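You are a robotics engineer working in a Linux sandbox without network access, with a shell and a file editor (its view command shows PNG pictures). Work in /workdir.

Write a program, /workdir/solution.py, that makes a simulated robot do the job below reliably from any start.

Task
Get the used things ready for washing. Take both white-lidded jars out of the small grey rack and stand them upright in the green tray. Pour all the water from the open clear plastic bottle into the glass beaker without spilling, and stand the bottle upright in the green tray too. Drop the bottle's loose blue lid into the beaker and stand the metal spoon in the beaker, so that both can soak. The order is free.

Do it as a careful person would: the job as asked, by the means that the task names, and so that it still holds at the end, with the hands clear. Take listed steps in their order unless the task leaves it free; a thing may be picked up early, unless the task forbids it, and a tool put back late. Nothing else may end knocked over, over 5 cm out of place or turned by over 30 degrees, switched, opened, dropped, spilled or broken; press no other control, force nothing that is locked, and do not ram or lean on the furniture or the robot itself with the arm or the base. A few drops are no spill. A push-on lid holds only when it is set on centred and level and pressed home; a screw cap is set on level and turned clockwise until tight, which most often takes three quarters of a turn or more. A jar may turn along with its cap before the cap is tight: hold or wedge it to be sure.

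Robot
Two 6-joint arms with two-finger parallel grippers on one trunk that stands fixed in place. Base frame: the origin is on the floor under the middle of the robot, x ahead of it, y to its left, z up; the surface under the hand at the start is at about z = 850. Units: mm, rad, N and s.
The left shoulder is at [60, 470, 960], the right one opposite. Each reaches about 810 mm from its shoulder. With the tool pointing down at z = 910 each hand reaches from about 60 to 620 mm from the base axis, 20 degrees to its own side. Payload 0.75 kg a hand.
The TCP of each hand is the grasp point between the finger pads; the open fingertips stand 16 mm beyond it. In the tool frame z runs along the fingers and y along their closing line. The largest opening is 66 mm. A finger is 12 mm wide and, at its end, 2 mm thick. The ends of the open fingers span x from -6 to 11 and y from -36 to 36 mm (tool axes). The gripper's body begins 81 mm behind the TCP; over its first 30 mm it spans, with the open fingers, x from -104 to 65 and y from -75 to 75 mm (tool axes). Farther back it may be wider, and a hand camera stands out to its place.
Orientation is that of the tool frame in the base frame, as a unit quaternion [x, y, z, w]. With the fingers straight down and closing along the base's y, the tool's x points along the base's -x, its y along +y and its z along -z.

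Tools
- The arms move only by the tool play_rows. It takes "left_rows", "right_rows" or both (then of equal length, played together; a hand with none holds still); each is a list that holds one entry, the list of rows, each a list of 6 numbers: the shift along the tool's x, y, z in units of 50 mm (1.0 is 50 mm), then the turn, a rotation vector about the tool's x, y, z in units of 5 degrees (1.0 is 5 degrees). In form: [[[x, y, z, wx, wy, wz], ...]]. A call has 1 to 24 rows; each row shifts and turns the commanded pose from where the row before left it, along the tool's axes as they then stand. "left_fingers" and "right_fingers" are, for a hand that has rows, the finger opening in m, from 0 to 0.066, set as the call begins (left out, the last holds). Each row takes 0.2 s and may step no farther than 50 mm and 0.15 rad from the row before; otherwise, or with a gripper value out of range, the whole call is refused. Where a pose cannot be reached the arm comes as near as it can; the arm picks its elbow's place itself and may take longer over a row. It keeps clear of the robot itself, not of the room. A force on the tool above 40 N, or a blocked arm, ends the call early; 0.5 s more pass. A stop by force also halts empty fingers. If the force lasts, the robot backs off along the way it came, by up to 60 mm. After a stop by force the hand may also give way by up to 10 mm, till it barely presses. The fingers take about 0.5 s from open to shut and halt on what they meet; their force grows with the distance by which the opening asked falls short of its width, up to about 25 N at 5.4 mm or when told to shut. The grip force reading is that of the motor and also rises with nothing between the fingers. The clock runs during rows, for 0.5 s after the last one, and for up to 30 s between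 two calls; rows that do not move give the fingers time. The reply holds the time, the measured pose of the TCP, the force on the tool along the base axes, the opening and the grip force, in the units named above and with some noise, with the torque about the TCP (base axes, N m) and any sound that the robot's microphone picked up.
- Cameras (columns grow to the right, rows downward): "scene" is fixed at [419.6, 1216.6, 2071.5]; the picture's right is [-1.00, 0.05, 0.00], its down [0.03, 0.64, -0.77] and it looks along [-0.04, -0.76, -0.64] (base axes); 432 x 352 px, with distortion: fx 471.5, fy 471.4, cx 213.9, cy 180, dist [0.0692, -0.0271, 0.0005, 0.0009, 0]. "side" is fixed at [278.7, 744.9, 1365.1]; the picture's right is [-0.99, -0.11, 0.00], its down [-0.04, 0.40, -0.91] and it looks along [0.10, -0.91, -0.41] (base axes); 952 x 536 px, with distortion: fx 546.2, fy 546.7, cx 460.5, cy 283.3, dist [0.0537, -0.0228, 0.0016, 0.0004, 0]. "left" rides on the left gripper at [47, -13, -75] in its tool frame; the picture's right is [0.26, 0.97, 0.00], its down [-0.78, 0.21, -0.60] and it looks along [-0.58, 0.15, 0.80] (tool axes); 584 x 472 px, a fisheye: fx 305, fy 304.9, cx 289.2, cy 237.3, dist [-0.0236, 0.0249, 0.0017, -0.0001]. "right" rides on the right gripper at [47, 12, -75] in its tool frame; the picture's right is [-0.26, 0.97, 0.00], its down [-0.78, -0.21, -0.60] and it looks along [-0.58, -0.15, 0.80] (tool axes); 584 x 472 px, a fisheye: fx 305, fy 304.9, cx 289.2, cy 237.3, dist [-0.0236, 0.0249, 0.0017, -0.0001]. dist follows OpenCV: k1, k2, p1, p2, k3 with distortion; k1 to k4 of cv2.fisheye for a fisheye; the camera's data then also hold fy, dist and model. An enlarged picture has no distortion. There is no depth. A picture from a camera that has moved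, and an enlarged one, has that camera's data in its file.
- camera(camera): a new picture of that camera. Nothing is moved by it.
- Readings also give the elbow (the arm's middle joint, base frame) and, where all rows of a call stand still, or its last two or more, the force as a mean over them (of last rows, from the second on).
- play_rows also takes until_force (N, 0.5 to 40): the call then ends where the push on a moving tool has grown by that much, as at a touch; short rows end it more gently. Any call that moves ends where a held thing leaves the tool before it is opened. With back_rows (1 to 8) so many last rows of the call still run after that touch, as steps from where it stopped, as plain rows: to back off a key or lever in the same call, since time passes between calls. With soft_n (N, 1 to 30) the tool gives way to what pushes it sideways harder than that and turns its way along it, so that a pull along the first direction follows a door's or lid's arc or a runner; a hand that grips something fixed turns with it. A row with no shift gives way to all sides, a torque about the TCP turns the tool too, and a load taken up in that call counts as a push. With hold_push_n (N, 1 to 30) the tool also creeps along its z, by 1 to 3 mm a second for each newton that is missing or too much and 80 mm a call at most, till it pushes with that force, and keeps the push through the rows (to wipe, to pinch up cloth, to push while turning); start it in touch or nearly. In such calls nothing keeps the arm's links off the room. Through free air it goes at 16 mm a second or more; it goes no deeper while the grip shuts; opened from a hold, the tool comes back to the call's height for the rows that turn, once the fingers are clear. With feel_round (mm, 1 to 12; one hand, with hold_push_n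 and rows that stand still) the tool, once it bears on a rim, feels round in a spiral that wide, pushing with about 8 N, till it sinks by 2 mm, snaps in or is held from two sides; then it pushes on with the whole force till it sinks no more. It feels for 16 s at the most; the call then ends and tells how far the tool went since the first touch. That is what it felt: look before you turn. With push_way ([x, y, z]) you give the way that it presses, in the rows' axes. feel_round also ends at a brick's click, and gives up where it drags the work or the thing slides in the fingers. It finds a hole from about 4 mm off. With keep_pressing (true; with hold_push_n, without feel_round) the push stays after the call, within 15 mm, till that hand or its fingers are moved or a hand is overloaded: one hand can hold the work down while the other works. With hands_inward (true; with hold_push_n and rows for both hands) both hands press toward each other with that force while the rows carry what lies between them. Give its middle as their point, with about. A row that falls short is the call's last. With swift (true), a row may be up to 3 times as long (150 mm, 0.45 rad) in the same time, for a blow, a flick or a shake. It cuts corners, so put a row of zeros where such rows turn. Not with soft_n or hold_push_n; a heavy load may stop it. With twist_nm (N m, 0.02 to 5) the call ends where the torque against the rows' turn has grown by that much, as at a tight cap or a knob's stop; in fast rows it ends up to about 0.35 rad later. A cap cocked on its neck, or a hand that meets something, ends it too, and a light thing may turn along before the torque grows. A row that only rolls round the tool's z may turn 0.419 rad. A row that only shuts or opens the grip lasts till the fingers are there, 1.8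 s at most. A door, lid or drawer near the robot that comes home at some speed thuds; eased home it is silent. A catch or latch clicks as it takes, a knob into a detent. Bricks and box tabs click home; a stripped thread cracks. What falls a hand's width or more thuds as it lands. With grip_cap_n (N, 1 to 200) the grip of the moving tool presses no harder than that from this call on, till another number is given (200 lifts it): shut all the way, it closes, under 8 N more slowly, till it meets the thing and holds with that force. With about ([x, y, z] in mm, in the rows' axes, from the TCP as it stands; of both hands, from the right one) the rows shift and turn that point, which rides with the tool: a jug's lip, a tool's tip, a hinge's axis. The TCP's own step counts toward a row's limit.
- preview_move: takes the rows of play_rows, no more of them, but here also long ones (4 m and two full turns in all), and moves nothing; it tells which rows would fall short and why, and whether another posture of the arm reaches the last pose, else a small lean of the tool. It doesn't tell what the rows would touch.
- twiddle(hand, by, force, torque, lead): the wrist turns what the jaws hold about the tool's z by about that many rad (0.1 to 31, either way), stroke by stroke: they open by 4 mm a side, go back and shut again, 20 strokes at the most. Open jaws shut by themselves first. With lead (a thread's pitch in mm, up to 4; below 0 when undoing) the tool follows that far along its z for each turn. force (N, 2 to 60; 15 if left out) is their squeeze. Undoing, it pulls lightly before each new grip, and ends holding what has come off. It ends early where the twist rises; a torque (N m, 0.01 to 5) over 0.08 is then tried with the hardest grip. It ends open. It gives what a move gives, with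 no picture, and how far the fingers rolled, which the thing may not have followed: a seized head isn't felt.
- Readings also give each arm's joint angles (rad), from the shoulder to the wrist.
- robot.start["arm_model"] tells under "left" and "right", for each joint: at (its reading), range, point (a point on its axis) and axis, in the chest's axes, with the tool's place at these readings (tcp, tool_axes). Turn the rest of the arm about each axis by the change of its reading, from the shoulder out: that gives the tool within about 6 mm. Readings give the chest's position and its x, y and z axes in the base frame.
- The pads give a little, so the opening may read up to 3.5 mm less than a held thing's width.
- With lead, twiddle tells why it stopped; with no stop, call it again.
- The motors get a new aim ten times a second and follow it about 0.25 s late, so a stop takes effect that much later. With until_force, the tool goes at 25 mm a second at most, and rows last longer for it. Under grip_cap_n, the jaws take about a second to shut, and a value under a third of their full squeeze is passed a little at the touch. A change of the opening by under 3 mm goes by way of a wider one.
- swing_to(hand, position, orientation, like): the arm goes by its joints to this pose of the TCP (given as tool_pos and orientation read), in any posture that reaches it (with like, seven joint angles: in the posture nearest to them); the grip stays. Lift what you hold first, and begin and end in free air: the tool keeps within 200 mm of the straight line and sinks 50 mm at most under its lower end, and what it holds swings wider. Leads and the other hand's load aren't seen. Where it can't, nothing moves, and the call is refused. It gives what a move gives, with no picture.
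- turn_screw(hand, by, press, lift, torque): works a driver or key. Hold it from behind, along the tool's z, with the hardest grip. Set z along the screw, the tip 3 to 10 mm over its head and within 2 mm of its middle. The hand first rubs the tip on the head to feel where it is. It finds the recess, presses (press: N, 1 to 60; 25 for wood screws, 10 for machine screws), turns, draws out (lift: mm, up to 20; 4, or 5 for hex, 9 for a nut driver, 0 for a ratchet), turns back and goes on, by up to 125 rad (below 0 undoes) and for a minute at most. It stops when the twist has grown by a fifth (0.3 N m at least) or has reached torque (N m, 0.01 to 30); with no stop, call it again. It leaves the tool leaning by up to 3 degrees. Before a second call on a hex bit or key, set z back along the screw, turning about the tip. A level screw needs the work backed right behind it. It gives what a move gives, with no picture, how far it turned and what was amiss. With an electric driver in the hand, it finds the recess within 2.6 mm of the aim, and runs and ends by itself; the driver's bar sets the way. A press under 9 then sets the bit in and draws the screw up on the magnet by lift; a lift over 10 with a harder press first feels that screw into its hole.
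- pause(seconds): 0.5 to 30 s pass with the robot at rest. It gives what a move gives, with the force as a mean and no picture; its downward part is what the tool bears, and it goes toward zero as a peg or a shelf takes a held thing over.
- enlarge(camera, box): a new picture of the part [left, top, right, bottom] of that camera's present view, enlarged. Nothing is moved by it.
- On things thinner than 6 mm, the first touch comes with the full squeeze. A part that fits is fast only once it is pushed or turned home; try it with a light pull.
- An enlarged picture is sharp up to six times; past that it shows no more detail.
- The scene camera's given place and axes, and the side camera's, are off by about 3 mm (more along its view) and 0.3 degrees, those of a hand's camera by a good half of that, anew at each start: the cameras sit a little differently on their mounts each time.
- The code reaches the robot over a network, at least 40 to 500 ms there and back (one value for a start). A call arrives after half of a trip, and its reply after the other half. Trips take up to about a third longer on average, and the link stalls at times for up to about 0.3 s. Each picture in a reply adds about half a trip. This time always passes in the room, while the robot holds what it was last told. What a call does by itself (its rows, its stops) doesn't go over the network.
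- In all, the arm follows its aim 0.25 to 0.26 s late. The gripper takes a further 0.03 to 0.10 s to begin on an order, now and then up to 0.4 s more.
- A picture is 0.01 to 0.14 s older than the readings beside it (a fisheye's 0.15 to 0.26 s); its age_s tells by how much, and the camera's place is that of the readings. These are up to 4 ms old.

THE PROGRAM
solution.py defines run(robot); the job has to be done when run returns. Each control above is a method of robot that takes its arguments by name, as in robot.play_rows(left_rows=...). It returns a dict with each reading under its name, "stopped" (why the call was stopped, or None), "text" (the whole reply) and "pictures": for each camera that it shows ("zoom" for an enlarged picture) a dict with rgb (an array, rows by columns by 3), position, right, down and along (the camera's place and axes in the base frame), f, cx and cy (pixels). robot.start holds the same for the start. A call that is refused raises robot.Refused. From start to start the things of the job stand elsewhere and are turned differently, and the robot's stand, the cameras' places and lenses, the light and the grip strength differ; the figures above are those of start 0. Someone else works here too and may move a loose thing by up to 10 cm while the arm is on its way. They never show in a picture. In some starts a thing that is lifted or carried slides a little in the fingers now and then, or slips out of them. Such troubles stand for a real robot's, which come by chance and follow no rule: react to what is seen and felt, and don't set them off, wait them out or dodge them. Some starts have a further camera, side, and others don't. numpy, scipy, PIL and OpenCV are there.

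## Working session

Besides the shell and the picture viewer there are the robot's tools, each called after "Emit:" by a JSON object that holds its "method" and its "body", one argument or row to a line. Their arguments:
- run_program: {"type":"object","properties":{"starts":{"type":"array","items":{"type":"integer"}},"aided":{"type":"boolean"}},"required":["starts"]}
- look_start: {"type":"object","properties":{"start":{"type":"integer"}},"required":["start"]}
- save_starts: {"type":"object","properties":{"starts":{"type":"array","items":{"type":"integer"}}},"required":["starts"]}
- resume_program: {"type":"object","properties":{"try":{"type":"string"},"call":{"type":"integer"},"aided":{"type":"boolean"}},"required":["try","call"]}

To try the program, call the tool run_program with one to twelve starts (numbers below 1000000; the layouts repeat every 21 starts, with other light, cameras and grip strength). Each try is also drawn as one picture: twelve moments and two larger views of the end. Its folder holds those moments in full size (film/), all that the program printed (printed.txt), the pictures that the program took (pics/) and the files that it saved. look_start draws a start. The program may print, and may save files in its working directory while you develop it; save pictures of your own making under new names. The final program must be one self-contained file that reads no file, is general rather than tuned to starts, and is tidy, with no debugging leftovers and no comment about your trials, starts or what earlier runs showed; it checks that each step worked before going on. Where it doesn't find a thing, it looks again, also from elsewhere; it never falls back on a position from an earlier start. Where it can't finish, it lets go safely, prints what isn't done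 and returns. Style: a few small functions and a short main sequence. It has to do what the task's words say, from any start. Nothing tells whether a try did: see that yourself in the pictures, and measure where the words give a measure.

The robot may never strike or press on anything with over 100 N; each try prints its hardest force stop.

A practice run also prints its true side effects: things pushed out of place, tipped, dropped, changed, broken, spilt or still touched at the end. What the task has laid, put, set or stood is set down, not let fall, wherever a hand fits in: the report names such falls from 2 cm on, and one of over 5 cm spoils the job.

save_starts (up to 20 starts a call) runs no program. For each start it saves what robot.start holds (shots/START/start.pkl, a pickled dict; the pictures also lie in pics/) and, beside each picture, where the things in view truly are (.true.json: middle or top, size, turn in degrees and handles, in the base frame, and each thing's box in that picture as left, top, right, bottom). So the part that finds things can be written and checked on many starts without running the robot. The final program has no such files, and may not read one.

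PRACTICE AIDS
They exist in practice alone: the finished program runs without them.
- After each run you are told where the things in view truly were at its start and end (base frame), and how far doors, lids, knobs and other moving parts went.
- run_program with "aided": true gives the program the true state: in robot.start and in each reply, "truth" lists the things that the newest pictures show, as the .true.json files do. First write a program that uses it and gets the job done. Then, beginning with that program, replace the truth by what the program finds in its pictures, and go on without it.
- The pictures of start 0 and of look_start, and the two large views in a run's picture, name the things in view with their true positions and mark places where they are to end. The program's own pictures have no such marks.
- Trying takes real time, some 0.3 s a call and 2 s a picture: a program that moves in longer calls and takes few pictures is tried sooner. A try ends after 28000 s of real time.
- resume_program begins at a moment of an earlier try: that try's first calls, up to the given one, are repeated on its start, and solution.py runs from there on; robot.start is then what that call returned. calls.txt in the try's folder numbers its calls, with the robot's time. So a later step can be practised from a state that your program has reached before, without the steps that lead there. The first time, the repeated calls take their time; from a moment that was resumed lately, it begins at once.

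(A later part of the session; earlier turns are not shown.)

View /workdir/dev/out.png

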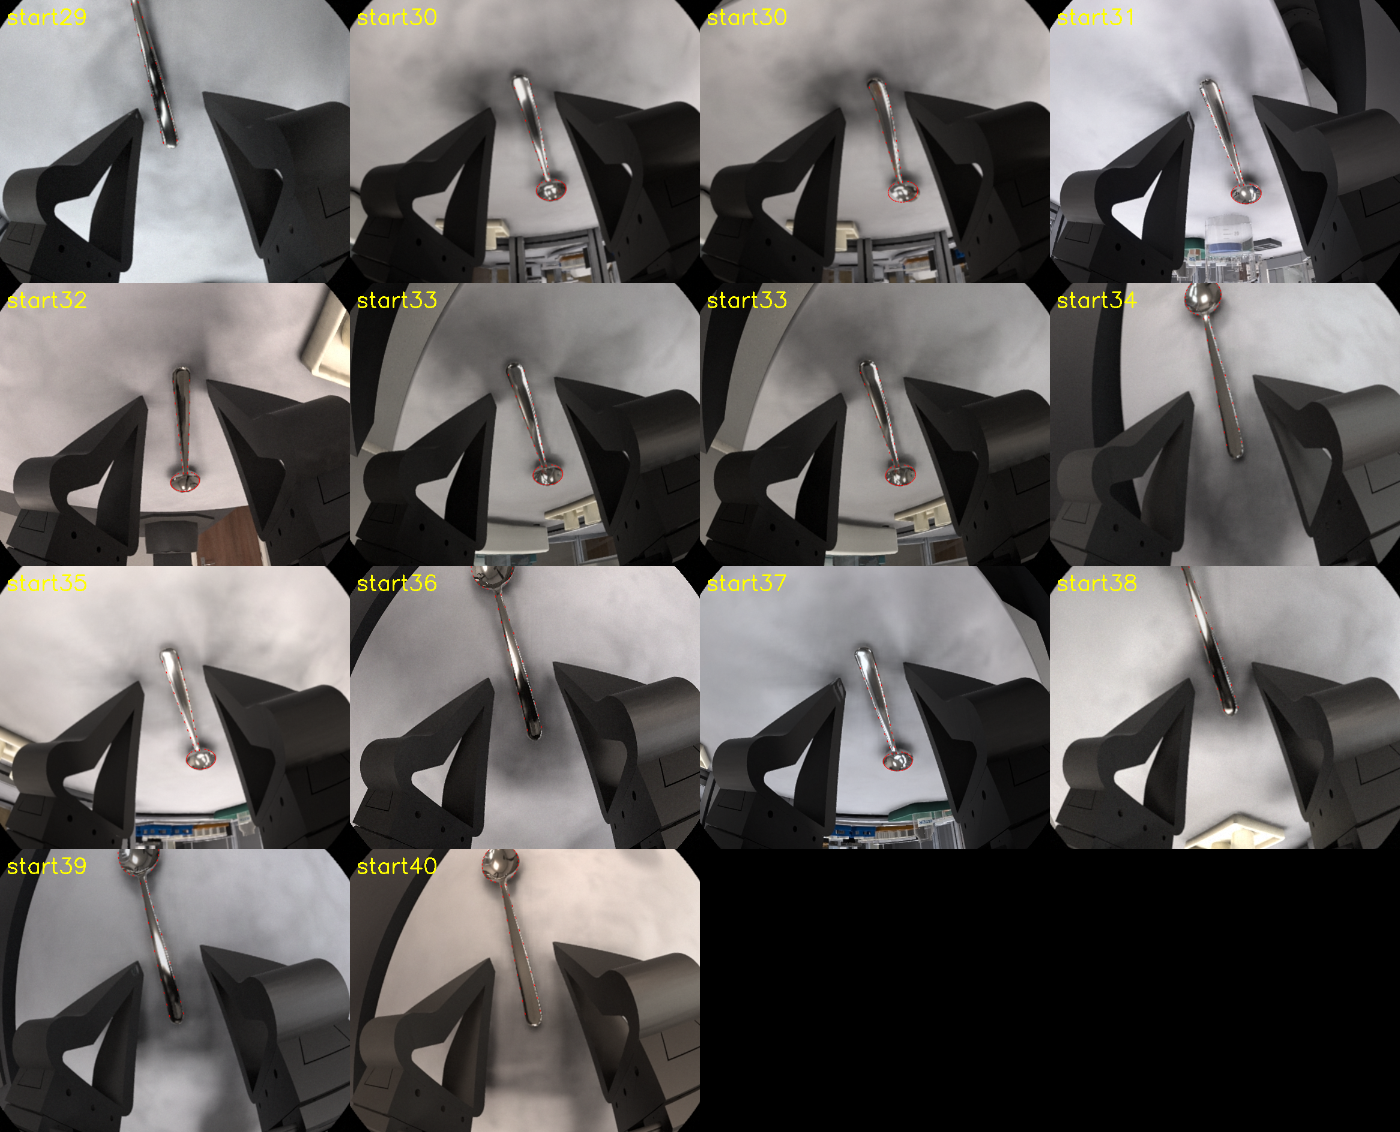

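```bash
cd /workdir/dev; ls; wc -l p*.py; cat build.sh; cat p1_geo.py p2_view.py
```

```text
a.txt
after.py
ard.pkl
ard.py
ard2.py
arm0.py
b.txt
b0.txt
b5.txt
ba.py
ba0.pkl
ba0.png
ba5.pkl
ba5.png
build.sh
calib_body.py
calls.py
cmd.py
collect.py
debug.py
ed.py
errfit.py
ev.pkl
geo.py
held.py
kin.py
look1.py
looks.py
moves.py
o1.png
old
out.png
p1_geo.py
p2_view.py
p3_things.py
p4_arm.py
p5_map.py
p6_moves.py
p7_job.py
pl.sh
r15.py
replay.py
replay0.py
sfit.py
shape_body.py
shapes.py
sheet.py
shots.py
sight.pkl
sight.py
spoons.pkl
st.py
surv.pkl
surv.py
sv2.py
sv3.py
t1.py
t10.py
t2.py
t3.py
t4.py
t5.py
t6.py
t7.py
t8.py
t9.py
tr.sh
truth.py
tv.py
   80 p1_geo.py
  119 p2_view.py
  127 p3_things.py
  215 p4_arm.py
  151 p5_map.py
  139 p6_moves.py
  388 p7_job.py
 1219 total
#!/bin/sh
# build.sh debug [shots] | final
cd /workdir/dev
if [ "$1" = final ]; then cat p[0-9]_*.py | grep -v '^ *trace(' > ../solution.py
else cat p[0-9]_*.py debug.py > ../solution.py; echo "SHOTS = ${2:-0}" >> ../solution.py; fi
python3 -c "compile(open('/workdir/solution.py').read(),'s','exec')"; wc -l ../solution.py
"""Get the used things ready for washing.

The things are found by matching their outlines in the pictures. Each arm is calibrated against
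them with its hand camera, and every grasp, pour and set-down is chosen from many candidates by
reach and clearance. Units: mm and rad, in the base frame; poses are 4 x 4 matrices.
"""
from functools import partial
from itertools import combinations, product

import cv2
import numpy as np
from scipy.optimize import least_squares
from scipy.spatial.transform import Rotation

X, Y, Z = np.eye(3)
DEG = np.pi / 180
BENCH = 850.0
WORK_AREA = np.array([[235.0, -520.0], [690.0, 380.0]])


class Failed(Exception):
    """A step did not work."""


# ---------------------------------------------------------------------------------- geometry

def shift(offset):
    offset = np.asarray(offset, float)
    pose = np.broadcast_to(np.eye(4), offset.shape[:-1] + (4, 4)).copy()
    pose[..., :3, 3] = offset
    return pose


def turn(axis, angle=1.0):
    vector = np.asarray(angle, float)[..., None] * axis
    pose = shift(np.zeros_like(vector))
    matrices = Rotation.from_rotvec(np.nan_to_num(vector).reshape(-1, 3)).as_matrix()
    pose[..., :3, :3] = matrices.reshape(vector.shape + (3,))
    return pose


def inverse(pose):
    return np.linalg.inv(pose)


def origin(pose):
    return pose[..., :3, 3]


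def rotation_vector(pose):
    return Rotation.from_matrix(pose[..., :3, :3]).as_rotvec()


def placed(pose, points):
    """The points (n x 3) of a body that has this pose."""
    return points @ np.swapaxes(pose[..., :3, :3], -1, -2) + origin(pose)[..., None, :]


def length(vectors):
    return np.linalg.norm(vectors, axis=-1)


def bearing(vectors):
    return np.arctan2(vectors[..., 1], vectors[..., 0])


def wrap(angle):
    return (angle + np.pi) % (2 * np.pi) - np.pi


def grid(*ranges):
    """All combinations of the values, one in a row."""
    return np.stack(np.meshgrid(*ranges, indexing="ij"), -1).reshape(-1, len(ranges)).astype(float)


def attitude(heading, pitch, roll=0.0):
    """The hand points along the heading and down by the pitch; at roll 0 its camera is below."""
    return turn(Z, heading) @ turn(Y, np.pi / 2 + pitch) @ turn(Z, roll)


# ---------------------------------------------------------------------------------- pictures

def camera_frame(camera):
    frame = shift(camera["position"])
    frame[:3, :3] = np.array([camera["right"], camera["down"], camera["along"]]).T
    return frame


def to_pixels(camera, points):
    """Where points, given in the camera's own frame, lie in its picture."""
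    flat, depth = points[..., :2], points[..., 2]
    radius = np.hypot(flat[..., 0], flat[..., 1]) + 1e-6
    fisheye = camera.get("model") == "fisheye"
    spread = np.arctan2(radius, depth) if fisheye else radius / np.maximum(depth, 1e-3)
    if "dist" in camera:
        k = camera["dist"]
        spread = spread * np.polyval([*(k[3::-1] if fisheye else k[1::-1]), 1], spread * spread)
    return flat * (camera["f"] * spread / radius)[..., None] + [camera["cx"], camera["cy"]]


def sample(image, pixels):
    """The image's values at the pixels (m x n x 2), zero outside."""
    return cv2.remap(image, np.clip(pixels, -9, 9999).astype(np.float32), None, cv2.INTER_LINEAR)


def layers(rgb):
    """Colour, thin edges (cosine and sine of twice their direction) and a layer of ones."""
    smooth = np.log(cv2.GaussianBlur(rgb.astype(np.float32), (0, 0), 1.0) + 40)
    slope = cv2.Sobel(smooth, -1, 1, 0) + 1j * cv2.Sobel(smooth, -1, 0, 1)
    doubled = (slope ** 2).sum(2)
    energy = np.abs(doubled) + 1e-9
    across = np.sqrt(doubled / energy)
    across, here = np.dstack([across.real, across.imag]), np.dstack(np.indices(energy.shape)[::-1])
    crest = (energy >= sample(energy, here + across)) & (energy > sample(energy, here - across))
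    grain = np.percentile(energy[(smooth.mean(2) >= np.median(smooth.mean(2))) & (rgb.min(2) < 250)], 40)
    edges = crest * doubled / (energy + max(12 * grain, 0.004))
    return np.dstack([rgb, edges.real, edges.imag, np.ones(energy.shape)]).astype(np.float32)


class View:
    """A picture, the pose of its camera, and the edges in it."""

    def __init__(self, camera, stack):
        self.camera, self.frame = camera, camera_frame(camera)
        self.colour, self.edges, self.clear = (np.ascontiguousarray(part) for part in np.dsplit(stack, [3, 5]))

    def pixels(self, points):
        return to_pixels(self.camera, placed(inverse(self.frame), points))

    def away(self, pose):
        return length(origin(pose - self.frame))

    def hide(self, points):
        """Leave out the part of the picture that a body with these corners covers."""
        cv2.fillConvexPoly(self.clear, cv2.convexHull(self.pixels(points).clip(-2000, 2000).astype(np.int32)), 0)

    def facing(self, kind, poses):
        """The poses, but round things turn their x to the camera."""
        if kind.headings:
            return poses
        return poses @ turn(Z, bearing((origin(self.frame - poses)[..., None, :] @ poses[..., :3, :3])[..., 0, :]))

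    def shown(self, kind, poses):
        """Which share of a thing is in the clear part of the picture, at each pose."""
        return sample(self.clear, self.pixels(placed(poses, kind.hull)).reshape(-1, len(kind.hull), 2)).mean(1)

    def align(self, things, step, count):
        """Turn the camera so that the things fit best, all together."""
        spins = turn(grid(*[np.arange(-count, count + 1) * step] * 3))
        back = self.frame @ inverse(self.frame @ spins)
        scores = sum(self.match(thing.kind, back @ self.facing(thing.kind, thing.pose),
                                0.7 * step * self.away(thing.pose)) for thing in things)
        self.frame = self.frame @ spins[np.argmax(scores)]

    def match(self, kind, poses, blur):
        """How well the outline of such a thing fits the edges at each pose, from 0 to 1."""
        sigma = max(blur * self.camera["f"] / self.away(poses).mean(), 0.9)
        edges = cv2.GaussianBlur(self.edges, (0, 0), sigma) * (2.5 * sigma)
        points, ahead = kind.outline
        scores = []
        for part in np.array_split(inverse(self.frame) @ poses, len(poses) // 4000 + 1):
            pixels = to_pixels(self.camera, placed(part, points))
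            along = (to_pixels(self.camera, placed(part, ahead)) - pixels) @ [1, 1j]
            fit = -(sample(edges, pixels) @ [1, 1j] * along.conj() / (along + 1e-9)).real
            clear = sample(self.clear, pixels)
            score = (np.clip(fit, -0.5, 1) * clear).mean(1) / np.maximum(clear.mean(1), 0.75)
            if kind.tint:
                pixels = to_pixels(self.camera, placed(part, kind.skin))
                clear = sample(self.clear, pixels)
                tinted = (kind.tint(*np.moveaxis(sample(self.colour, pixels), -1, 0)) * clear).sum(1)
                score *= np.clip(tinted / (0.6 * clear.sum(1) + 0.5), 0, 1)
            scores.append(score)
        return np.concatenate(scores)


def scene_view(robot, points, detail):
    """The part of the scene camera's view that holds the points, put together from enlargements."""
    camera = robot.start["pictures"]["scene"]
    size = np.array(camera["rgb"].shape[1::-1])
    zoom = np.clip(length(points.mean(0) - camera["position"]) / camera["f"] / detail, 1, 6)
    pixels = to_pixels(camera, placed(inverse(camera_frame(camera)), points))
    tile = np.round(size / zoom)
    low = np.clip(pixels.min(0) - 4, 0, size - tile)
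    high = np.clip(pixels.max(0) + 4 - tile, low, size - tile)
    counts = np.ceil((high - low) / (0.92 * tile)).astype(int) + 1
    corners = grid(*[np.linspace(*span) for span in zip(low, high, counts)]).round()
    parts = [robot.enlarge(camera="scene", box=[int(v) for v in (*corner, *(corner + tile))])["pictures"]["zoom"]
             for corner in corners]
    scales = np.array([parts[0]["f"] / part["f"] for part in parts])
    centres = np.array([[part["cx"], part["cy"]] for part in parts]) * scales[:, None]
    places = centres.max(0) - centres
    width, height = (places.max(0) + size).astype(int)
    stack = np.zeros((height, width, 6), np.float32)
    for part, scale, (left, top) in zip(parts, scales, places):
        moved = cv2.warpAffine(layers(part["rgb"]), np.array([[scale, 0, left], [0, scale, top]]), (width, height))
        stack = np.where(moved[..., 5:] > 0.99, moved, stack)
    return View(dict(parts[0], cx=centres[:, 0].max(), cy=centres[:, 1].max()), stack)
```

```bash
cd /workdir/dev; cat p3_things.py
```

```text
# ------------------------------------------------------------------------------------ things

def strokes(*lines):
    """Points every few millimetres on the lines, and points just ahead of them."""
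    lines = [np.array(line, float) for line in lines]
    points = np.vstack([(line[1:] + line[:-1]) / 2 for line in lines])
    steps = np.vstack([np.diff(line, axis=0) for line in lines])
    return points, points + 0.3 * steps / length(steps)[:, None]


def ring(radius, height, count, span=360, centre=(0, 0), squash=1.0):
    """A level arc; x points to the camera, so that a half ring is the near one."""
    angles = np.linspace(-span / 2, span / 2, count + 1) * DEG
    radius /= np.cos(span * DEG / count / 2)
    return np.c_[centre[0] + radius * np.cos(angles), centre[1] + squash * radius * np.sin(angles),
                 np.full(count + 1, height)]


def sides(start, end, count):
    """A line and its mirror image."""
    line = np.linspace(start, end, count + 1)
    return line, line * [1, -1, 1]


def border(long, wide, height, count, corner):
    """The straight parts of a rounded rectangle."""
    return (*sides((corner - long, wide, height), (long - corner, wide, height), count * 3 // 2),
            *(np.linspace((x, corner - wide, height), (x, wide - corner, height), count + 1) for x in (-long, long)))


class Kind:
    """What a thing looks like and how much room it takes. Its origin is the middle of its foot."""

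    def __init__(self, size, lines, headings=0, wall=None, skin=None, tint=None, enough=0.4):
        self.size = np.array(size, float)      # half length, half width, height
        self.outline = strokes(*lines)
        self.headings = headings               # through how many degrees it looks different
        self.wall = wall                       # how thick its wall is, if things go into it
        self.skin, self.tint = skin, tint      # points on it, and a test of their colour
        self.enough = enough                   # the match at which it counts as seen
        self.middle = self.outline[0].mean(0) * Z
        angles = np.arange(8) * np.pi / 4
        rim = np.c_[np.cos(angles), np.sin(angles), np.zeros(8)]
        self.hull = np.vstack([rim, rim + Z / 2, rim + Z]) * self.size


def plain(r, g, b):
    """Points of the usual brightness count for open bench, the others against it."""
    return np.where(np.abs(g / (np.median(g, -1, keepdims=True) + 1) - 1) < 0.2, 1, -0.8)


FLANKS = [ring(16.3, 94, 8), *sides((0, 25.3, 4), (0, 25.3, 68), 12), *sides((-3, 24, 73), (-3, 17, 84), 3)]
BOTTLE = Kind((25.5, 25.5, 94), [*FLANKS, ring(25, 1.5, 12, 170), ring(24, 38, 16)], enough=0.3)
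EMPTY_BOTTLE = Kind(BOTTLE.size, [*FLANKS, ring(24.7, 1.5, 20)], enough=0.3)
GLASS = [ring(34.7, 94, 36), ring(33.5, 1, 6, 150), *sides((0, 33.7, 4), (0, 33.7, 88), 9)]
BEAKER, BEAKER_WITH_SPOON = Kind((36, 36, 95), GLASS, wall=3), Kind((50, 50, 150), GLASS)
JAR = Kind((18.3, 18.3, 52), [ring(17.7, 51.5, 24), ring(18, 43, 8, 160), *sides((0, 16.7, 18), (0, 17.2, 50), 4)],
           skin=ring(10, 52, 5), tint=lambda r, g, b: (r > 0.8 * g) & (r > 0.8 * b) & (g > 110))
LID = Kind((19, 19, 11), [ring(18.6, 10.6, 20), ring(19, 0.5, 10, 170)],
           skin=ring(11, 11, 5), tint=lambda r, g, b: (b > 1.3 * r) & (b > 1.15 * g))
SPOON = Kind((70, 15, 14), [ring(23, 8, 26, 320, (47.6, 0), 0.6), *sides((-66, 4.2, 2), (-45, 4, 3.5), 3),
                            *sides((-45, 4, 3.5), (20, 1.5, 14), 8)], 360,
             skin=ring(88, 0, 24, 360, (8, 0), 0.38), tint=plain)
TRAY = Kind((105, 70, 25), [*border(104, 69, 24.5, 8, 14), *border(101, 66, 2, 4, 14)], 180, wall=7,
            skin=grid((-80, -40, 0, 40, 80), (-45, 0, 45), [20]), tint=lambda r, g, b: (g > 1.2 * r) & (g > b))
RACK = Kind((66, 43, 13), [*border(66.3, 43, 12.6, 4, 6),
                           *(ring(18, 12.6, 6, 360, centre) for centre in grid((-40, 0, 40), (-19, 19)))], 180,
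            skin=grid((-58, -20, 20, 58), (-38, 0, 38), [13]), tint=lambda r, g, b: r + g + b < 500, enough=0.35)
WATER = Kind((33, 33, 0), [ring(32.5, 0, 24)])
HANDLE = Kind((4, 4, 135), sides((0, 2, 60), (0, 4, 132), 10), enough=0.5)


class Thing:
    """A thing of the job. Its pose is None while it is not known, and while it is held."""

    def __init__(self, name, kind, pose=None):
        self.name, self.kind, self.pose = name, kind, pose
        self.mark, self.done = None, False
        self.doubts = np.zeros((0, 3))     # places where it seemed to be, but was not found

    def doubt(self):
        self.doubts, self.pose = np.vstack([self.doubts, origin(self.pose)]), None

    def moved(self, earlier):
        """How far any part of it is from where it would be in the earlier pose."""
        return length(placed(self.pose, self.kind.hull) - placed(earlier, self.kind.hull)).max()

    def margin(self, points):
        """How far the points lie inside its outline, seen from above."""
        corner = 6 if self.kind.headings else self.kind.size[0]
        flat = np.abs((points - origin(self.pose)) @ self.pose[:3, :2]) - self.kind.size[:2] + corner
        return corner - length(np.maximum(flat, 0)) - np.minimum(flat.max(-1), 0)

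    def distance(self, points):
        """How far the points are from it; negative inside."""
        inside = self.margin(points)
        side = np.maximum(-inside, inside - self.kind.wall) if self.kind.wall else -inside
        above = points[..., 2] - self.pose[2, 3] - self.kind.size[2]
        return np.hypot(np.maximum(side, 0), np.maximum(above, 0)) + np.minimum(np.maximum(side, above), 0)


def fit(view, kind, poses_at, spans, step, weigh=None):
    """The best pose and its match, coarse to fine. poses_at makes poses of values within the spans (mm)."""
    values = grid(*[np.linspace(-span, span, int(np.ceil(span / step)) * 2 + 1) for span in spans])
    around = grid(*[(-1, 0, 1) if span else [0] for span in spans])
    for keep in (150, 30, 8, 3, 1):
        poses = poses_at(values)
        scores = view.match(kind, view.facing(kind, poses), max(0.6 * step, 0.5))
        best = np.argsort(-scores * (weigh(poses) if weigh else 1))[:keep]
        step /= 2
        values = np.unique((values[best, None] + step * around).reshape(-1, len(spans)).round(4), axis=0)
    return poses[best[0]], scores[best[0]]


def search(view, kind, guess, reach, depth=0.0, swivel=np.pi, weigh=None):
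    """The pose within reach of the guess where such a thing fits best, and its match.

    It is looked for at the guess's height or, with a depth, that far along the line of sight too.
    """
    sight = origin(guess - view.frame) + kind.middle
    axes = attitude(bearing(sight), -np.arcsin(sight[2] / length(sight)))[:3, :3].T * [[1], [1], [3]] if depth else np.eye(3)
    lever = kind.size[0] / 1.6
    return fit(view, kind, lambda v: shift(v[:, :3] @ axes) @ guess @ turn(Z, v[:, 3] / lever),
               [*np.broadcast_to(reach, 2), depth / 3, min(swivel, kind.headings * DEG / 2) * lever],
               np.clip(np.max(reach) / 6, 2.0, 5.0 if kind.headings else 3.0), weigh)
```

```bash
cd /workdir/dev; cat p4_arm.py p5_map.py
```

```text
# -------------------------------------------------------------------------------------- arms

UPPER_ARM, FOREARM, TOOL = np.array([59.6, 0.0, 300.0]), 300.0, 199.8
# By how much a joint's aim has to lead it against friction, going down and going up.
FRICTION = np.array([[-0.003, -0.030, -0.011, -0.005, -0.008, -0.005],
                     [0.003, 0.009, 0.007, 0.005, 0.003, 0.007]])


def error_modes(side):
    """How an arm's errors (joint zeros, shift of its foot, place of its camera) come from unknowns of spread 1.

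    Each arm has twelve, and both share two more, since the scene camera sees the whole bench a little shifted.
    """
    own = np.diag(np.r_[DEG * np.array([0.2, 0.15, 0.15, 3, 1.3, 2.5]), 2, 2, 0.8, 1.8, 1.8, 1.8])
    own[[0, 7, 6], [3, 3, 4]] = -0.93 * DEG, 2.55 * side, 4.9
    return np.hstack([own * (side > 0), own * (side < 0), 8 * np.eye(12)[:, 6:8]])


def block(*spans):
    return grid(*[np.linspace(low, high, int((high - low) / 26) + 2) for low, high in spans])


def fingers(opening):
    """Points on each of the two fingers, in the tool frame."""
    tip, root = grid((-6, 0, 7), (0, 2), [16]), grid((-26, 0, 26), (0, 28), [-55])
    finger = np.linspace(tip, root, 6).reshape(-1, 3) + opening / 2 * Y
    return finger, finger * [1, -1, 1]


# The rest of the hand: the fingers' rail, the motors, the camera, and the bracket across from it.
HAND = np.vstack([block((-24, 24), (-75, 75), (-102, -81)), block((-40, 20), (-25, 25), (-180, -110)),
                  block((40, 64), (-22, 22), (-102, -76)), block((-112, -62), (-21, 21), (-148, -100))])


class Arm:
    """One arm. Joint angles are those that its motors read, poses are where the hand truly is."""

    def __init__(self, robot, name):
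        model = robot.start["arm_model"][name]
        self.robot, self.name = robot, name
        self.shoulder = np.add(model["point"][1], robot.start["chest position"])
        self.mirror = np.sign(model["axis"][0][2])
        self.limits = np.delete(model["range"], 2, 0).T
        self.limits[1, 2] = 2.8            # bent further, the elbow brings the hand against the shoulder
        self.modes = error_modes(np.sign(self.shoulder[1]))
        self.errors = np.zeros(len(self.modes))
        self.extra_friction = np.zeros((2, 6))
        self.sightings = []
        self.held = self.grip = None       # what the hand holds, and the hand's pose in that thing's frame
        self.read(robot.start)
        self.aim = self.joints
        self.camera = robot.start["pictures"][name]
        self.mount = inverse(self.links(self.joints)[1]) @ camera_frame(self.camera)

    def read(self, reply):
        self.joints = np.delete(reply[f"{self.name}_joint angles"], 2)
        self.width, self.squeeze = reply[f"{self.name}_width"], reply[f"{self.name}_finger_force"]

    def links(self, q):
        """Poses of the elbow and of the tool for an arm without errors."""
        m = self.mirror
        elbow = (shift(self.shoulder) @ turn(Z, m * q[..., 0]) @ turn(Y, q[..., 1])
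                 @ shift(UPPER_ARM) @ turn(Y, q[..., 2]))
        wrist = turn(Z, m * q[..., 3]) @ turn(Y, q[..., 4]) @ turn(Z, m * q[..., 5])
        return elbow, elbow @ shift(FOREARM * Z) @ wrist @ shift(TOOL * Z)

    def pose(self, q=None, errors=None):
        q = self.joints if q is None else q
        errors = self.errors if errors is None else errors
        return shift(errors[6:9]) @ self.links(q + errors[:6])[1]

    def camera_pose(self, q, errors):
        return self.pose(q, errors) @ shift(errors[9:]) @ self.mount

    def calibrated(self):
        """Whether its camera has seen enough of the things, from two postures at least."""
        return len(self.sightings) >= 5 and len({tuple(sighting[0]) for sighting in self.sightings}) >= 2

    def cargo(self):
        return placed(inverse(self.grip), self.held.kind.hull)

    def body(self, q, opening):
        """Points on the hand and along the forearm, and how thick the arm is round them."""
        hand = np.vstack([*fingers(opening), HAND])
        forearm = placed(self.links(q)[0], np.outer([300, 250, 200, 150], Z))
        return np.concatenate([placed(self.pose(q), hand), forearm], -2), np.r_[np.zeros(len(hand)), [45] * 4]

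    def strain(self, q):
        """What each series of joint angles costs; infinite if the arm cannot go through it."""
        room = np.minimum(q - self.limits[0], self.limits[1] - q).min(-1)
        elbow, wrist = q[..., 2], np.abs(q[..., 4])
        cost = (30 * np.maximum(0.35 - room, 0) ** 2 + 6 * np.maximum(1.1 - elbow, 0) ** 2
                + 10 * np.maximum(0.6 - wrist, 0) ** 2 + 0.2 * q[..., 3] ** 2 + 0.05 * q[..., 5] ** 2)
        smooth = (np.abs(np.diff(q, axis=-2)) < 0.6).all((-1, -2))
        return np.where(((room > 0.08) & (elbow > 0.55) & (wrist > 0.2)).all(-1) & smooth, cost.max(-1), np.inf)

    def lean(self, poses):
        """By how much a bottle of water in this hand leans, at each pose of the hand."""
        if not (self.held and self.held.kind is BOTTLE):
            return np.zeros(poses.shape[:-2])
        return np.arccos(np.minimum((poses @ inverse(self.grip))[..., 2, 2], 1))

    def view(self):
        """The hand camera's last view, seen from the tool frame, without what the fingers hide."""
        camera = self.camera
        view = View(camera, layers(camera["rgb"]))
        rows, columns = np.indices(view.clear.shape[:2])
        view.clear[np.hypot(columns - camera["cx"], rows - camera["cy"]) > 1.04 * camera["f"]] = 0
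        view.frame = self.mount
        for finger in fingers(self.width - 3):
            view.hide(np.vstack([finger + X, finger[-6:] * [1, 1.2, 1.45]]))
        if self.held:
            view.hide(self.cargo())
        return view

    def picture(self):
        self.read(self.robot.pause(seconds=0.5))
        self.camera = self.robot.camera(camera=self.name)["pictures"][self.name]
        view = self.view()
        view.frame = self.camera_pose(self.joints, self.errors)
        return view

    def solve(self, pose, flip):
        """Joint angles for the pose, with the wrist bent down (flip 1) or up (-1); NaN if too far."""
        pose = shift(-self.errors[6:9]) @ pose
        wrist = origin(pose) - TOOL * pose[..., :3, 2] - self.shoulder
        upper, crank = length(UPPER_ARM), np.arctan2(UPPER_ARM[0], UPPER_ARM[2])
        cosine = (length(wrist) ** 2 - upper ** 2 - FOREARM ** 2) / (2 * upper * FOREARM)
        bend = np.arccos(np.where(np.abs(cosine) < 1, cosine, np.nan))
        lean = (np.arctan2(length(wrist[..., :2]), wrist[..., 2])
                - np.arctan2(FOREARM * np.sin(bend), upper + FOREARM * np.cos(bend)))
        rest = turn(Y, -lean - bend) @ turn(Z, -bearing(wrist)) @ pose
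        q = np.stack([self.mirror * bearing(wrist), lean - crank, bend + crank,
                      self.mirror * np.arctan2(flip * rest[..., 1, 2], flip * rest[..., 0, 2]),
                      flip * np.arccos(np.clip(rest[..., 2, 2], -1, 1)),
                      self.mirror * np.arctan2(flip * rest[..., 2, 1], -flip * rest[..., 2, 0])], -1)
        return wrap(q - self.errors[:6])

    def friction(self, q):
        """The leads for going down and up; the shoulder lifts the harder the farther the arm is out."""
        lead, forearm = FRICTION.copy(), q[1] + q[2]
        reach = 0.86 * np.sin(q[1] + 0.2) + 0.6 * np.sin(forearm) + 0.14 * np.sin(forearm + q[4] * np.cos(q[3]))
        lead[0, 1] *= max(reach, 0.3)
        return lead + self.extra_friction

    def timed(self, path, speed):
        """One set of joint angles for each row, starting and ending softly."""
        tools = self.links(path)[1]
        steps = inverse(tools[:-1]) @ tools[1:]
        rows = np.max([length(origin(steps)) / 32, length(rotation_vector(steps)) / 0.1,
                       np.abs(np.diff(path, axis=0)).max(1) / 0.14], 0) / speed
        rows = np.r_[0, np.cumsum(rows)]
        count = int(rows[-1]) + 3
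        pace = np.cumsum(np.minimum(np.minimum(np.arange(count), np.arange(count)[::-1]) + 1, 3))
        return np.stack([np.interp(pace / pace[-1] * rows[-1], rows, joint) for joint in path.T], -1)

    def play(self, aims, opening=None):
        """Command the joint angles row by row; returns why the robot stopped, if it did."""
        options = {} if opening is None else {f"{self.name}_fingers": opening / 1000}
        for first in range(0, len(aims), 24):
            part = aims[first:first + 24]
            tools = self.links(np.vstack([self.aim, part]))[1]
            steps = inverse(tools[:-1]) @ tools[1:]
            rows = np.hstack([origin(steps) / 50, rotation_vector(steps) / (5 * DEG)])
            reply = self.robot.play_rows(**{f"{self.name}_rows": [rows.tolist()]}, **options)
            self.read(reply)
            self.aim = self.joints if reply["stopped"] else part[-1]
            if reply["stopped"]:
                return reply["stopped"]
            if "out of reach" in reply["text"] or np.abs(self.aim - self.joints).max() > 0.15:
                self.aim = self.joints
                return self.swing(self.aim) or "it fell short"
        return None

    def follow(self, path, speed=1.0, opening=None):
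        """Go through the joint angles, with each joint's aim leading it by its friction."""
        start, way = self.joints, np.zeros(6, int)
        lead, last, aims = self.aim - start, start, []
        wanted = lead.copy()
        path = self.timed(np.vstack([start, path]), speed)
        for q in np.vstack([path, path[-1]]):
            moving = np.abs(q - last) > 0.002
            way = np.where(moving, np.sign(q - last), way)
            last = np.where(moving, q, last)
            down, up = self.friction(q)
            wanted = np.where(way > 0, up, np.where(way < 0, down, wanted))
            lead = lead + np.clip(wanted - lead, -0.015, 0.015)
            aims.append(q + lead)
        stopped = self.play(np.array(aims), opening)
        if not stopped:
            miss = np.clip(path[-1] - self.joints, -0.01, 0.01)
            self.extra_friction += 0.7 * miss * [way < 0, way > 0]
        return stopped

    def settle(self, q):
        """Correct what friction has left of the way to the joint angles."""
        for _ in range(2):
            if length(origin(self.pose(q) - self.pose())) > 3:
                self.follow(q[None])

    def swing(self, q):
        """Command the joint angles outright, whereas rows only add to the last command."""
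        tool = self.links(q)[1]
        reply = self.robot.swing_to(hand=self.name, position=origin(tool).tolist(), like=np.insert(q, 2, 0).tolist(),
                                    orientation=Rotation.from_matrix(tool[:3, :3]).as_quat().tolist())
        self.read(reply)
        self.aim = self.joints if reply["stopped"] else q
        return reply["stopped"]

    def relax(self):
        """Stop pressing on whatever the hand has met."""
        self.play(self.joints[None])

    def open(self, opening):
        self.play(self.aim[None], opening)


# --------------------------------------------------------------------------------------- map

# The fixed equipment, as boxes from the rack's place: control panel, cell, crucibles, mixer, dispenser.
EQUIPMENT = np.array([[[177, -730, 120], [400, -475, 290]], [[150, -705, 140], [400, -605, 270]],
                      [[310, -2000, 0], [900, 2000, 900]], [[240, -2000, 0], [900, -440, 900]],
                      [[240, 140, 0], [900, 2000, 900]], [[75, -725, 0], [155, -595, 45]],
                      [[-55, -1100, 0], [400, -790, 170]], [[110, 170, 0], [400, 480, 230]]], float)
STAND = np.array([[[-2000, -2000, 0], [2000, 2000, BENCH - 8]], [[-2000, -2000, 0], [190, 2000, BENCH + 45]]])
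SHARED = error_modes(1).shape[1]


class Map:
    """Where the things are. Each place at which a thing has stood is a mark for calibrating the arms."""

    def __init__(self, robot):
        self.robot, self.arms = robot, [Arm(robot, "left"), Arm(robot, "right")]
        self.things = [Thing("tray", TRAY), Thing("rack", RACK), Thing("beaker", BEAKER), Thing("lid", LID),
                       Thing("bottle", BOTTLE), Thing("first jar", JAR), Thing("second jar", JAR), Thing("spoon", SPOON)]
        self.tray, self.rack, self.beaker, self.lid, self.bottle, *self.jars, self.spoon = self.things
        self.boxes, self.view = STAND, None
        self.marks = np.zeros((0, 3))      # the middles of the things, as first given
        self.spreads = np.zeros(0)         # how far off these may be
        self.unknowns = np.zeros(SHARED)   # of the arms' errors, and by how many spreads each mark is off

    def standing(self, *but):
        return [thing for thing in self.things if thing.pose is not None and thing not in but]

    def holder(self, thing):
        return next((arm for arm in self.arms if arm.held is thing), None)

    def gaps(self, points, thickness, *but):
        """For each obstacle, how near the points (... x n x 3) come to it."""
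        x, y, z = np.ascontiguousarray(np.moveaxis(points, -1, 0), np.float32)
        boxes = [np.maximum.reduce([abs(v - (a + b) / 2) - (b - a) / 2 for v, a, b in zip((x, y, z), *box.tolist())])
                 for box in self.boxes]
        return (np.stack(boxes + [thing.distance(points) for thing in self.standing(*but)], -2) - thickness).min(-1)

    def put(self, thing, pose, spread):
        thing.pose = shift(origin(pose)) @ turn(Z, bearing(pose[:3, 0]) if thing.kind.headings else 0)
        thing.mark = len(self.marks)
        self.marks = np.vstack([self.marks, origin(pose) + thing.kind.middle])
        self.spreads = np.r_[self.spreads, spread]
        self.unknowns = np.r_[self.unknowns, 0, 0]
        if thing is self.rack and len(self.boxes) == len(STAND):
            self.boxes = np.vstack([STAND, EQUIPMENT + origin(pose)])

    def places(self, unknowns):
        return self.marks + self.spreads[:, None] * unknowns[SHARED:].reshape(-1, 2) @ [X, Y]

    def grounded(self, thing, pose, view):
        """The pose, moved to stand on what is under it: along the line of sight if that is steep."""
        ray = origin(pose - view.frame) + thing.kind.middle
        holders = [holder for holder in self.standing(thing) if holder in (self.tray, self.rack)]
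        rise = BENCH + 4 * any(holder.margin(origin(pose)) > 10 for holder in holders) - pose[2, 3]
        return shift([*ray[:2] * rise * ray[2] / (ray[2] ** 2 + 0.1 * ray @ ray), rise]) @ pose

    def likely(self, thing, poses):
        """How likely the thing is at each pose: not in anything else, and less so where it was not found."""
        feet = origin(poses)[:, None]
        allowed = self.things if thing in (self.tray, self.rack) else [thing]
        gaps = self.gaps(feet + [thing.kind.middle, 125 * Z], min(thing.kind.size[1] - 8, 20), *allowed)[:, len(STAND):]
        doubts = (length(feet - thing.doubts) < 25).sum(1)
        if thing.kind is JAR and thing.mark is None and self.rack.pose is not None:
            doubts += self.rack.margin(origin(poses)) < 0
        return (gaps > 0).all(1) * 0.75 ** doubts

    def seek(self, thing, view, centre, reach, spread):
        """Search the view widely for the thing, and put it where it is found."""
        pose, score = search(view, thing.kind, shift([*centre[:2], BENCH + 2]), reach, weigh=partial(self.likely, thing))
        trace('  seek', thing, score, pose, view)
        if score > thing.kind.enough + 0.05:
            self.put(thing, self.grounded(thing, pose, view), spread)
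        return score > thing.kind.enough + 0.05

    def survey(self):
        """Look with the scene camera for the things whose places are not known."""
        view = scene_view(self.robot, grid(*WORK_AREA.T, [BENCH, BENCH + 100]), 1.0)
        for thing in self.things:
            if thing.pose is None and not thing.done and not self.holder(thing):
                self.seek(thing, view, WORK_AREA.mean(0), (WORK_AREA[1] - WORK_AREA[0]) / 2, 1.5)

    def glance(self, thing):
        """How far from its place the scene camera sees the thing; NaN if it does not see it near there."""
        reach = 110 + thing.kind.size[0]
        view = scene_view(self.robot, origin(thing.pose) + grid((-reach, reach), (-reach, reach), (0, 100)), 1.0)
        pose, score = search(view, thing.kind, thing.pose, 110, weigh=partial(self.likely, thing))
        trace('  seek', thing, score, pose, view)
        return length(origin(pose - thing.pose)) if score > thing.kind.enough else np.nan

    def adjust(self):
        """Fit the arms' errors and the marks to all that the hand cameras have seen."""
        tables = [(arm, *map(np.array, zip(*arm.sightings))) for arm in self.arms if arm.sightings]

        def misses(unknowns):
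            places, out = self.places(unknowns), [unknowns]
            for arm, q, mark, seen, weight in tables:
                camera = arm.camera_pose(q, arm.modes @ unknowns[:SHARED])
                out.append(((placed(inverse(camera), places[mark, None]) - seen[:, None]) @ weight).ravel())
            return np.concatenate(out)

        self.unknowns = least_squares(misses, self.unknowns, loss="cauchy", f_scale=2, ftol=1e-3, max_nfev=20).x
        for arm in self.arms:
            arm.errors = arm.modes @ self.unknowns[:SHARED]
        for thing in self.standing():
            place = self.places(self.unknowns)[thing.mark] - thing.kind.middle
            thing.pose = shift(place - origin(thing.pose)) @ thing.pose

    def in_sight(self, view):
        return [thing for thing in self.standing()
                if view.away(thing.pose) < 520 and view.shown(thing.kind, thing.pose) > 0.6]

    def calibrate(self, arm, view):
        """Measure the things that are where they should be; returns their poses in the camera's frame."""
        seen = {}
        for thing in self.in_sight(view):
            away = view.away(thing.pose)
            pose, score = search(view, thing.kind, thing.pose, 4 + 0.015 * away, 0.05 * away, 4 * DEG)
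            trace('  see', thing, score, pose, view)
            if score > thing.kind.enough:
                seen[thing] = inverse(view.frame) @ pose
                middle = placed(seen[thing], thing.kind.middle[None])[0]
                along = np.outer(middle, middle) / (middle @ middle)
                weight = ((np.eye(3) - along) / (0.5 + 0.003 * away)
                          + along / (away * (0.004 + 0.0015 * away / thing.kind.size[1])))
                arm.sightings.append((arm.joints, thing.mark, middle, weight))
        self.adjust()
        view.frame = arm.camera_pose(arm.joints, arm.errors)
        return seen

    def look(self, arm):
        """Look with the arm's camera, improve its calibration, follow what has moved; returns the things seen."""
        view = self.view = arm.picture()
        if not arm.calibrated():
            earlier = list(arm.sightings)
            view.align(self.standing(), 1.5 * DEG, 6)
            view.align(self.standing(), 0.5 * DEG, 3)
            self.calibrate(arm, view)
            arm.sightings = earlier
        seen = self.calibrate(arm, view)
        if not arm.calibrated():
            return list(seen)
        for thing, local in seen.items():
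            pose, away = self.grounded(thing, view.frame @ local, view), view.away(thing.pose)
            if away < 300 and length(origin(pose - thing.pose)) > 2 + 0.015 * away:
                self.put(thing, pose, 4)
            elif away < 300 and thing.kind.headings:
                thing.pose = shift(origin(thing.pose)) @ turn(Z, bearing(pose[:3, 0]))
        missing = [thing for thing in self.in_sight(view) if thing not in seen and view.away(thing.pose) < 380]
        return list(seen) + [thing for thing in missing if self.seek(thing, view, origin(thing.pose), 115, 4)]
```

```bash
cd /workdir/dev; cat p6_moves.py
```

```text
# ------------------------------------------------------------------------------------- moves

OPEN = 66.0
HEADINGS = np.arange(0, 360, 12) * DEG


class Move:
    """A series of poses of a hand, the posture in which its arm takes them, and what that costs."""

    def __init__(self, arm, poses=None, flip=1, cost=np.inf):
        self.arm, self.poses, self.flip, self.cost = arm, poses, flip, cost

    def path(self):
        path = np.nan if self.poses is None else self.arm.solve(self.poses, self.flip)
        if np.isnan(path).any():
            raise Failed(f"the {self.arm.name} arm does not get there")
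        return path


def crowding(gaps):
    """What it costs to come this near to the obstacles."""
    return np.where(gaps.min(-1) > 2, (np.maximum(25 - gaps, 0) ** 2).sum(-1) / 80, np.inf)


def choose(world, arm, moves, opening, ignore=(), cost=0.0):
    """The best of the moves (n x k poses of the hand) by posture, clearance and the given cost."""
    paths = np.array([arm.solve(moves, 1), arm.solve(moves, -1)])
    strains = (arm.strain(paths) + 0.15 * np.nan_to_num(length(paths[:, :, 0] - arm.joints))
               + 0.5 * (paths[:, :, 0, 4] * arm.joints[4] < 0))
    best, flips, costs = Move(arm), strains.argmin(0), strains.min(0) + cost
    for batch in np.array_split(np.argsort(costs), len(costs) // 12 + 1):
        batch = batch[costs[batch] < best.cost - 0.5]
        if not len(batch):
            break
        total = costs[batch] + crowding(world.gaps(*arm.body(paths[flips[batch], batch], opening), *ignore).min(1))
        if total.min() < best.cost:
            index = batch[np.argmin(total)]
            best = Move(arm, moves[index], 1 - 2 * flips[index], total.min())
    return best


def holds(arm, thing):
    width = 2 * thing.kind.size[1]
    return arm.squeeze > 5 and (1 < arm.width < 14 if thing.kind is SPOON else width - 9 < arm.width < width + 4)


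def verify(arm, stopped):
    if arm.held and not holds(arm, arm.held):
        raise Failed(f"the {arm.held.name} slipped out of the fingers")
    if stopped:
        raise Failed(f"the {arm.name} arm was stopped ({stopped})")


def go(arm, path, speed=1.0, opening=None):
    """Go through the joint angles. Rows cannot take the wrist through its straight posture, a swing can."""
    straight = np.flatnonzero(np.abs(path[:-1, 4]) < 0.18)
    if len(straight):
        verify(arm, arm.follow(path[:max(straight[0], 1)], speed, opening))
        path = path[straight[-1] + 1:]
        verify(arm, arm.swing(path[0]))
    verify(arm, arm.follow(path, speed, opening))


def travel(world, arm, goal):
    """Go to the joint angles by the joints, rising and drawing in as far as it takes to keep clear."""
    ways = []
    for rise, draw in grid((0, 0.12, 0.25, 0.4, 0.6), (0, 0.7, 1.4)):
        detour = rise * np.array([0, -1, draw, 0, 0, 0])
        corners = np.clip([arm.joints, arm.joints + detour, goal + detour, goal], *arm.limits)
        ways.append(np.vstack([np.linspace(corners[i], corners[i + 1], count) for i, count in enumerate((5, 36, 5))]))
    ways = np.array(ways)
    tools, gaps = arm.pose(ways), world.gaps(*arm.body(ways, arm.width))
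    lean = arm.lean(tools).max(1)
    costs = length(np.diff(origin(tools), axis=1)).sum(1) / 200 + np.where(lean < 50 * DEG, 15 * lean ** 2, np.inf)
    if arm.held:
        gaps = np.minimum(gaps, world.gaps(placed(tools, arm.cargo()), 0))
    nearest = np.minimum(gaps[:, 0], gaps[:, -1])
    costs += crowding(gaps.min(1) + np.maximum(5 - nearest, 0))
    if costs.min() == np.inf:
        raise Failed(f"the {arm.name} arm has no clear way")
    go(arm, ways[np.argmin(costs)], 0.8 if arm.held else 1.0)


def park(world, arm):
    """Move the hand out to its own side, where it hides nothing."""
    side = np.sign(arm.shoulder[1])
    pose = shift(arm.shoulder + [15, side * 340, 190]) @ attitude(side * np.pi / 2, (50 if arm.held else 90) * DEG)
    if length(origin(arm.pose() - pose)) > 40:
        travel(world, arm, arm.solve(pose, 1))
        arm.swing(arm.aim)


def take_over(world, arm):
    for other in world.arms:
        if other is not arm:
            park(world, other)


def look_at(world, arm, point, pitch, things=()):
    """Look at the point from about this pitch, with the things in sight; returns the things seen."""
    tilts, asides = np.arange(25, 111, 12) * DEG, np.linspace(-0.6, 0.6, 5)
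    heading, tilt, aside, back = grid(HEADINGS, tilts, asides, (130, 190, 260)).T
    poses = shift(point) @ attitude(heading, tilt) @ shift(-back[:, None] * (Z - 0.25 * X + np.outer(aside, Y)))
    view = arm.view()
    hidden = sum(1 - view.shown(thing.kind, inverse(poses) @ thing.pose) for thing in things)
    cost = ((tilt - pitch) / 0.2) ** 2 + np.abs(back - 190) / 100 + np.abs(aside) + 8 * hidden
    move = choose(world, arm, poses[:, None], arm.width, cost=np.where(arm.lean(poses) < 32 * DEG, cost, np.inf))
    if move.cost == np.inf:
        return []
    take_over(world, arm)
    travel(world, arm, move.path()[0])
    return world.look(arm)


def prepare(world, arm):
    """Calibrate the arm by looking at the things nearest to it, steeply and slantwise."""
    things = sorted(world.standing(), key=lambda thing: length(origin(thing.pose) - arm.shoulder))
    for group, pitch in ((things[:4], 85), (things[1:6], 55), (things[:3], 65), (things[2:], 75)):
        if group and not arm.calibrated():
            look_at(world, arm, np.mean([origin(thing.pose) for thing in group], 0), pitch * DEG, group)


def approaches(poses, grip):
    """For each pose of a thing: the hand faces its middle, comes along its fingers to the grip, and lifts it."""
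    hands = (poses @ grip)[:, None]
    facing = poses[:, None] @ shift(-grip[0, 3] * X) @ grip @ shift(-90 * Z)
    return np.concatenate([facing, hands @ shift(np.outer([-60, -30, 0], Z)), shift(np.outer([20, 45], Z)) @ hands], 1)


def deliveries(poses, grip):
    """For each pose of a thing: the hand lowers it there in two steps, and draws back along its fingers."""
    return approaches(poses, grip)[:, ::-1]


def spun(poses):
    """Each pose of a round thing at every heading."""
    return (shift(origin(poses)).reshape(-1, 1, 4, 4) @ turn(Z, HEADINGS)).reshape(-1, 4, 4)
```

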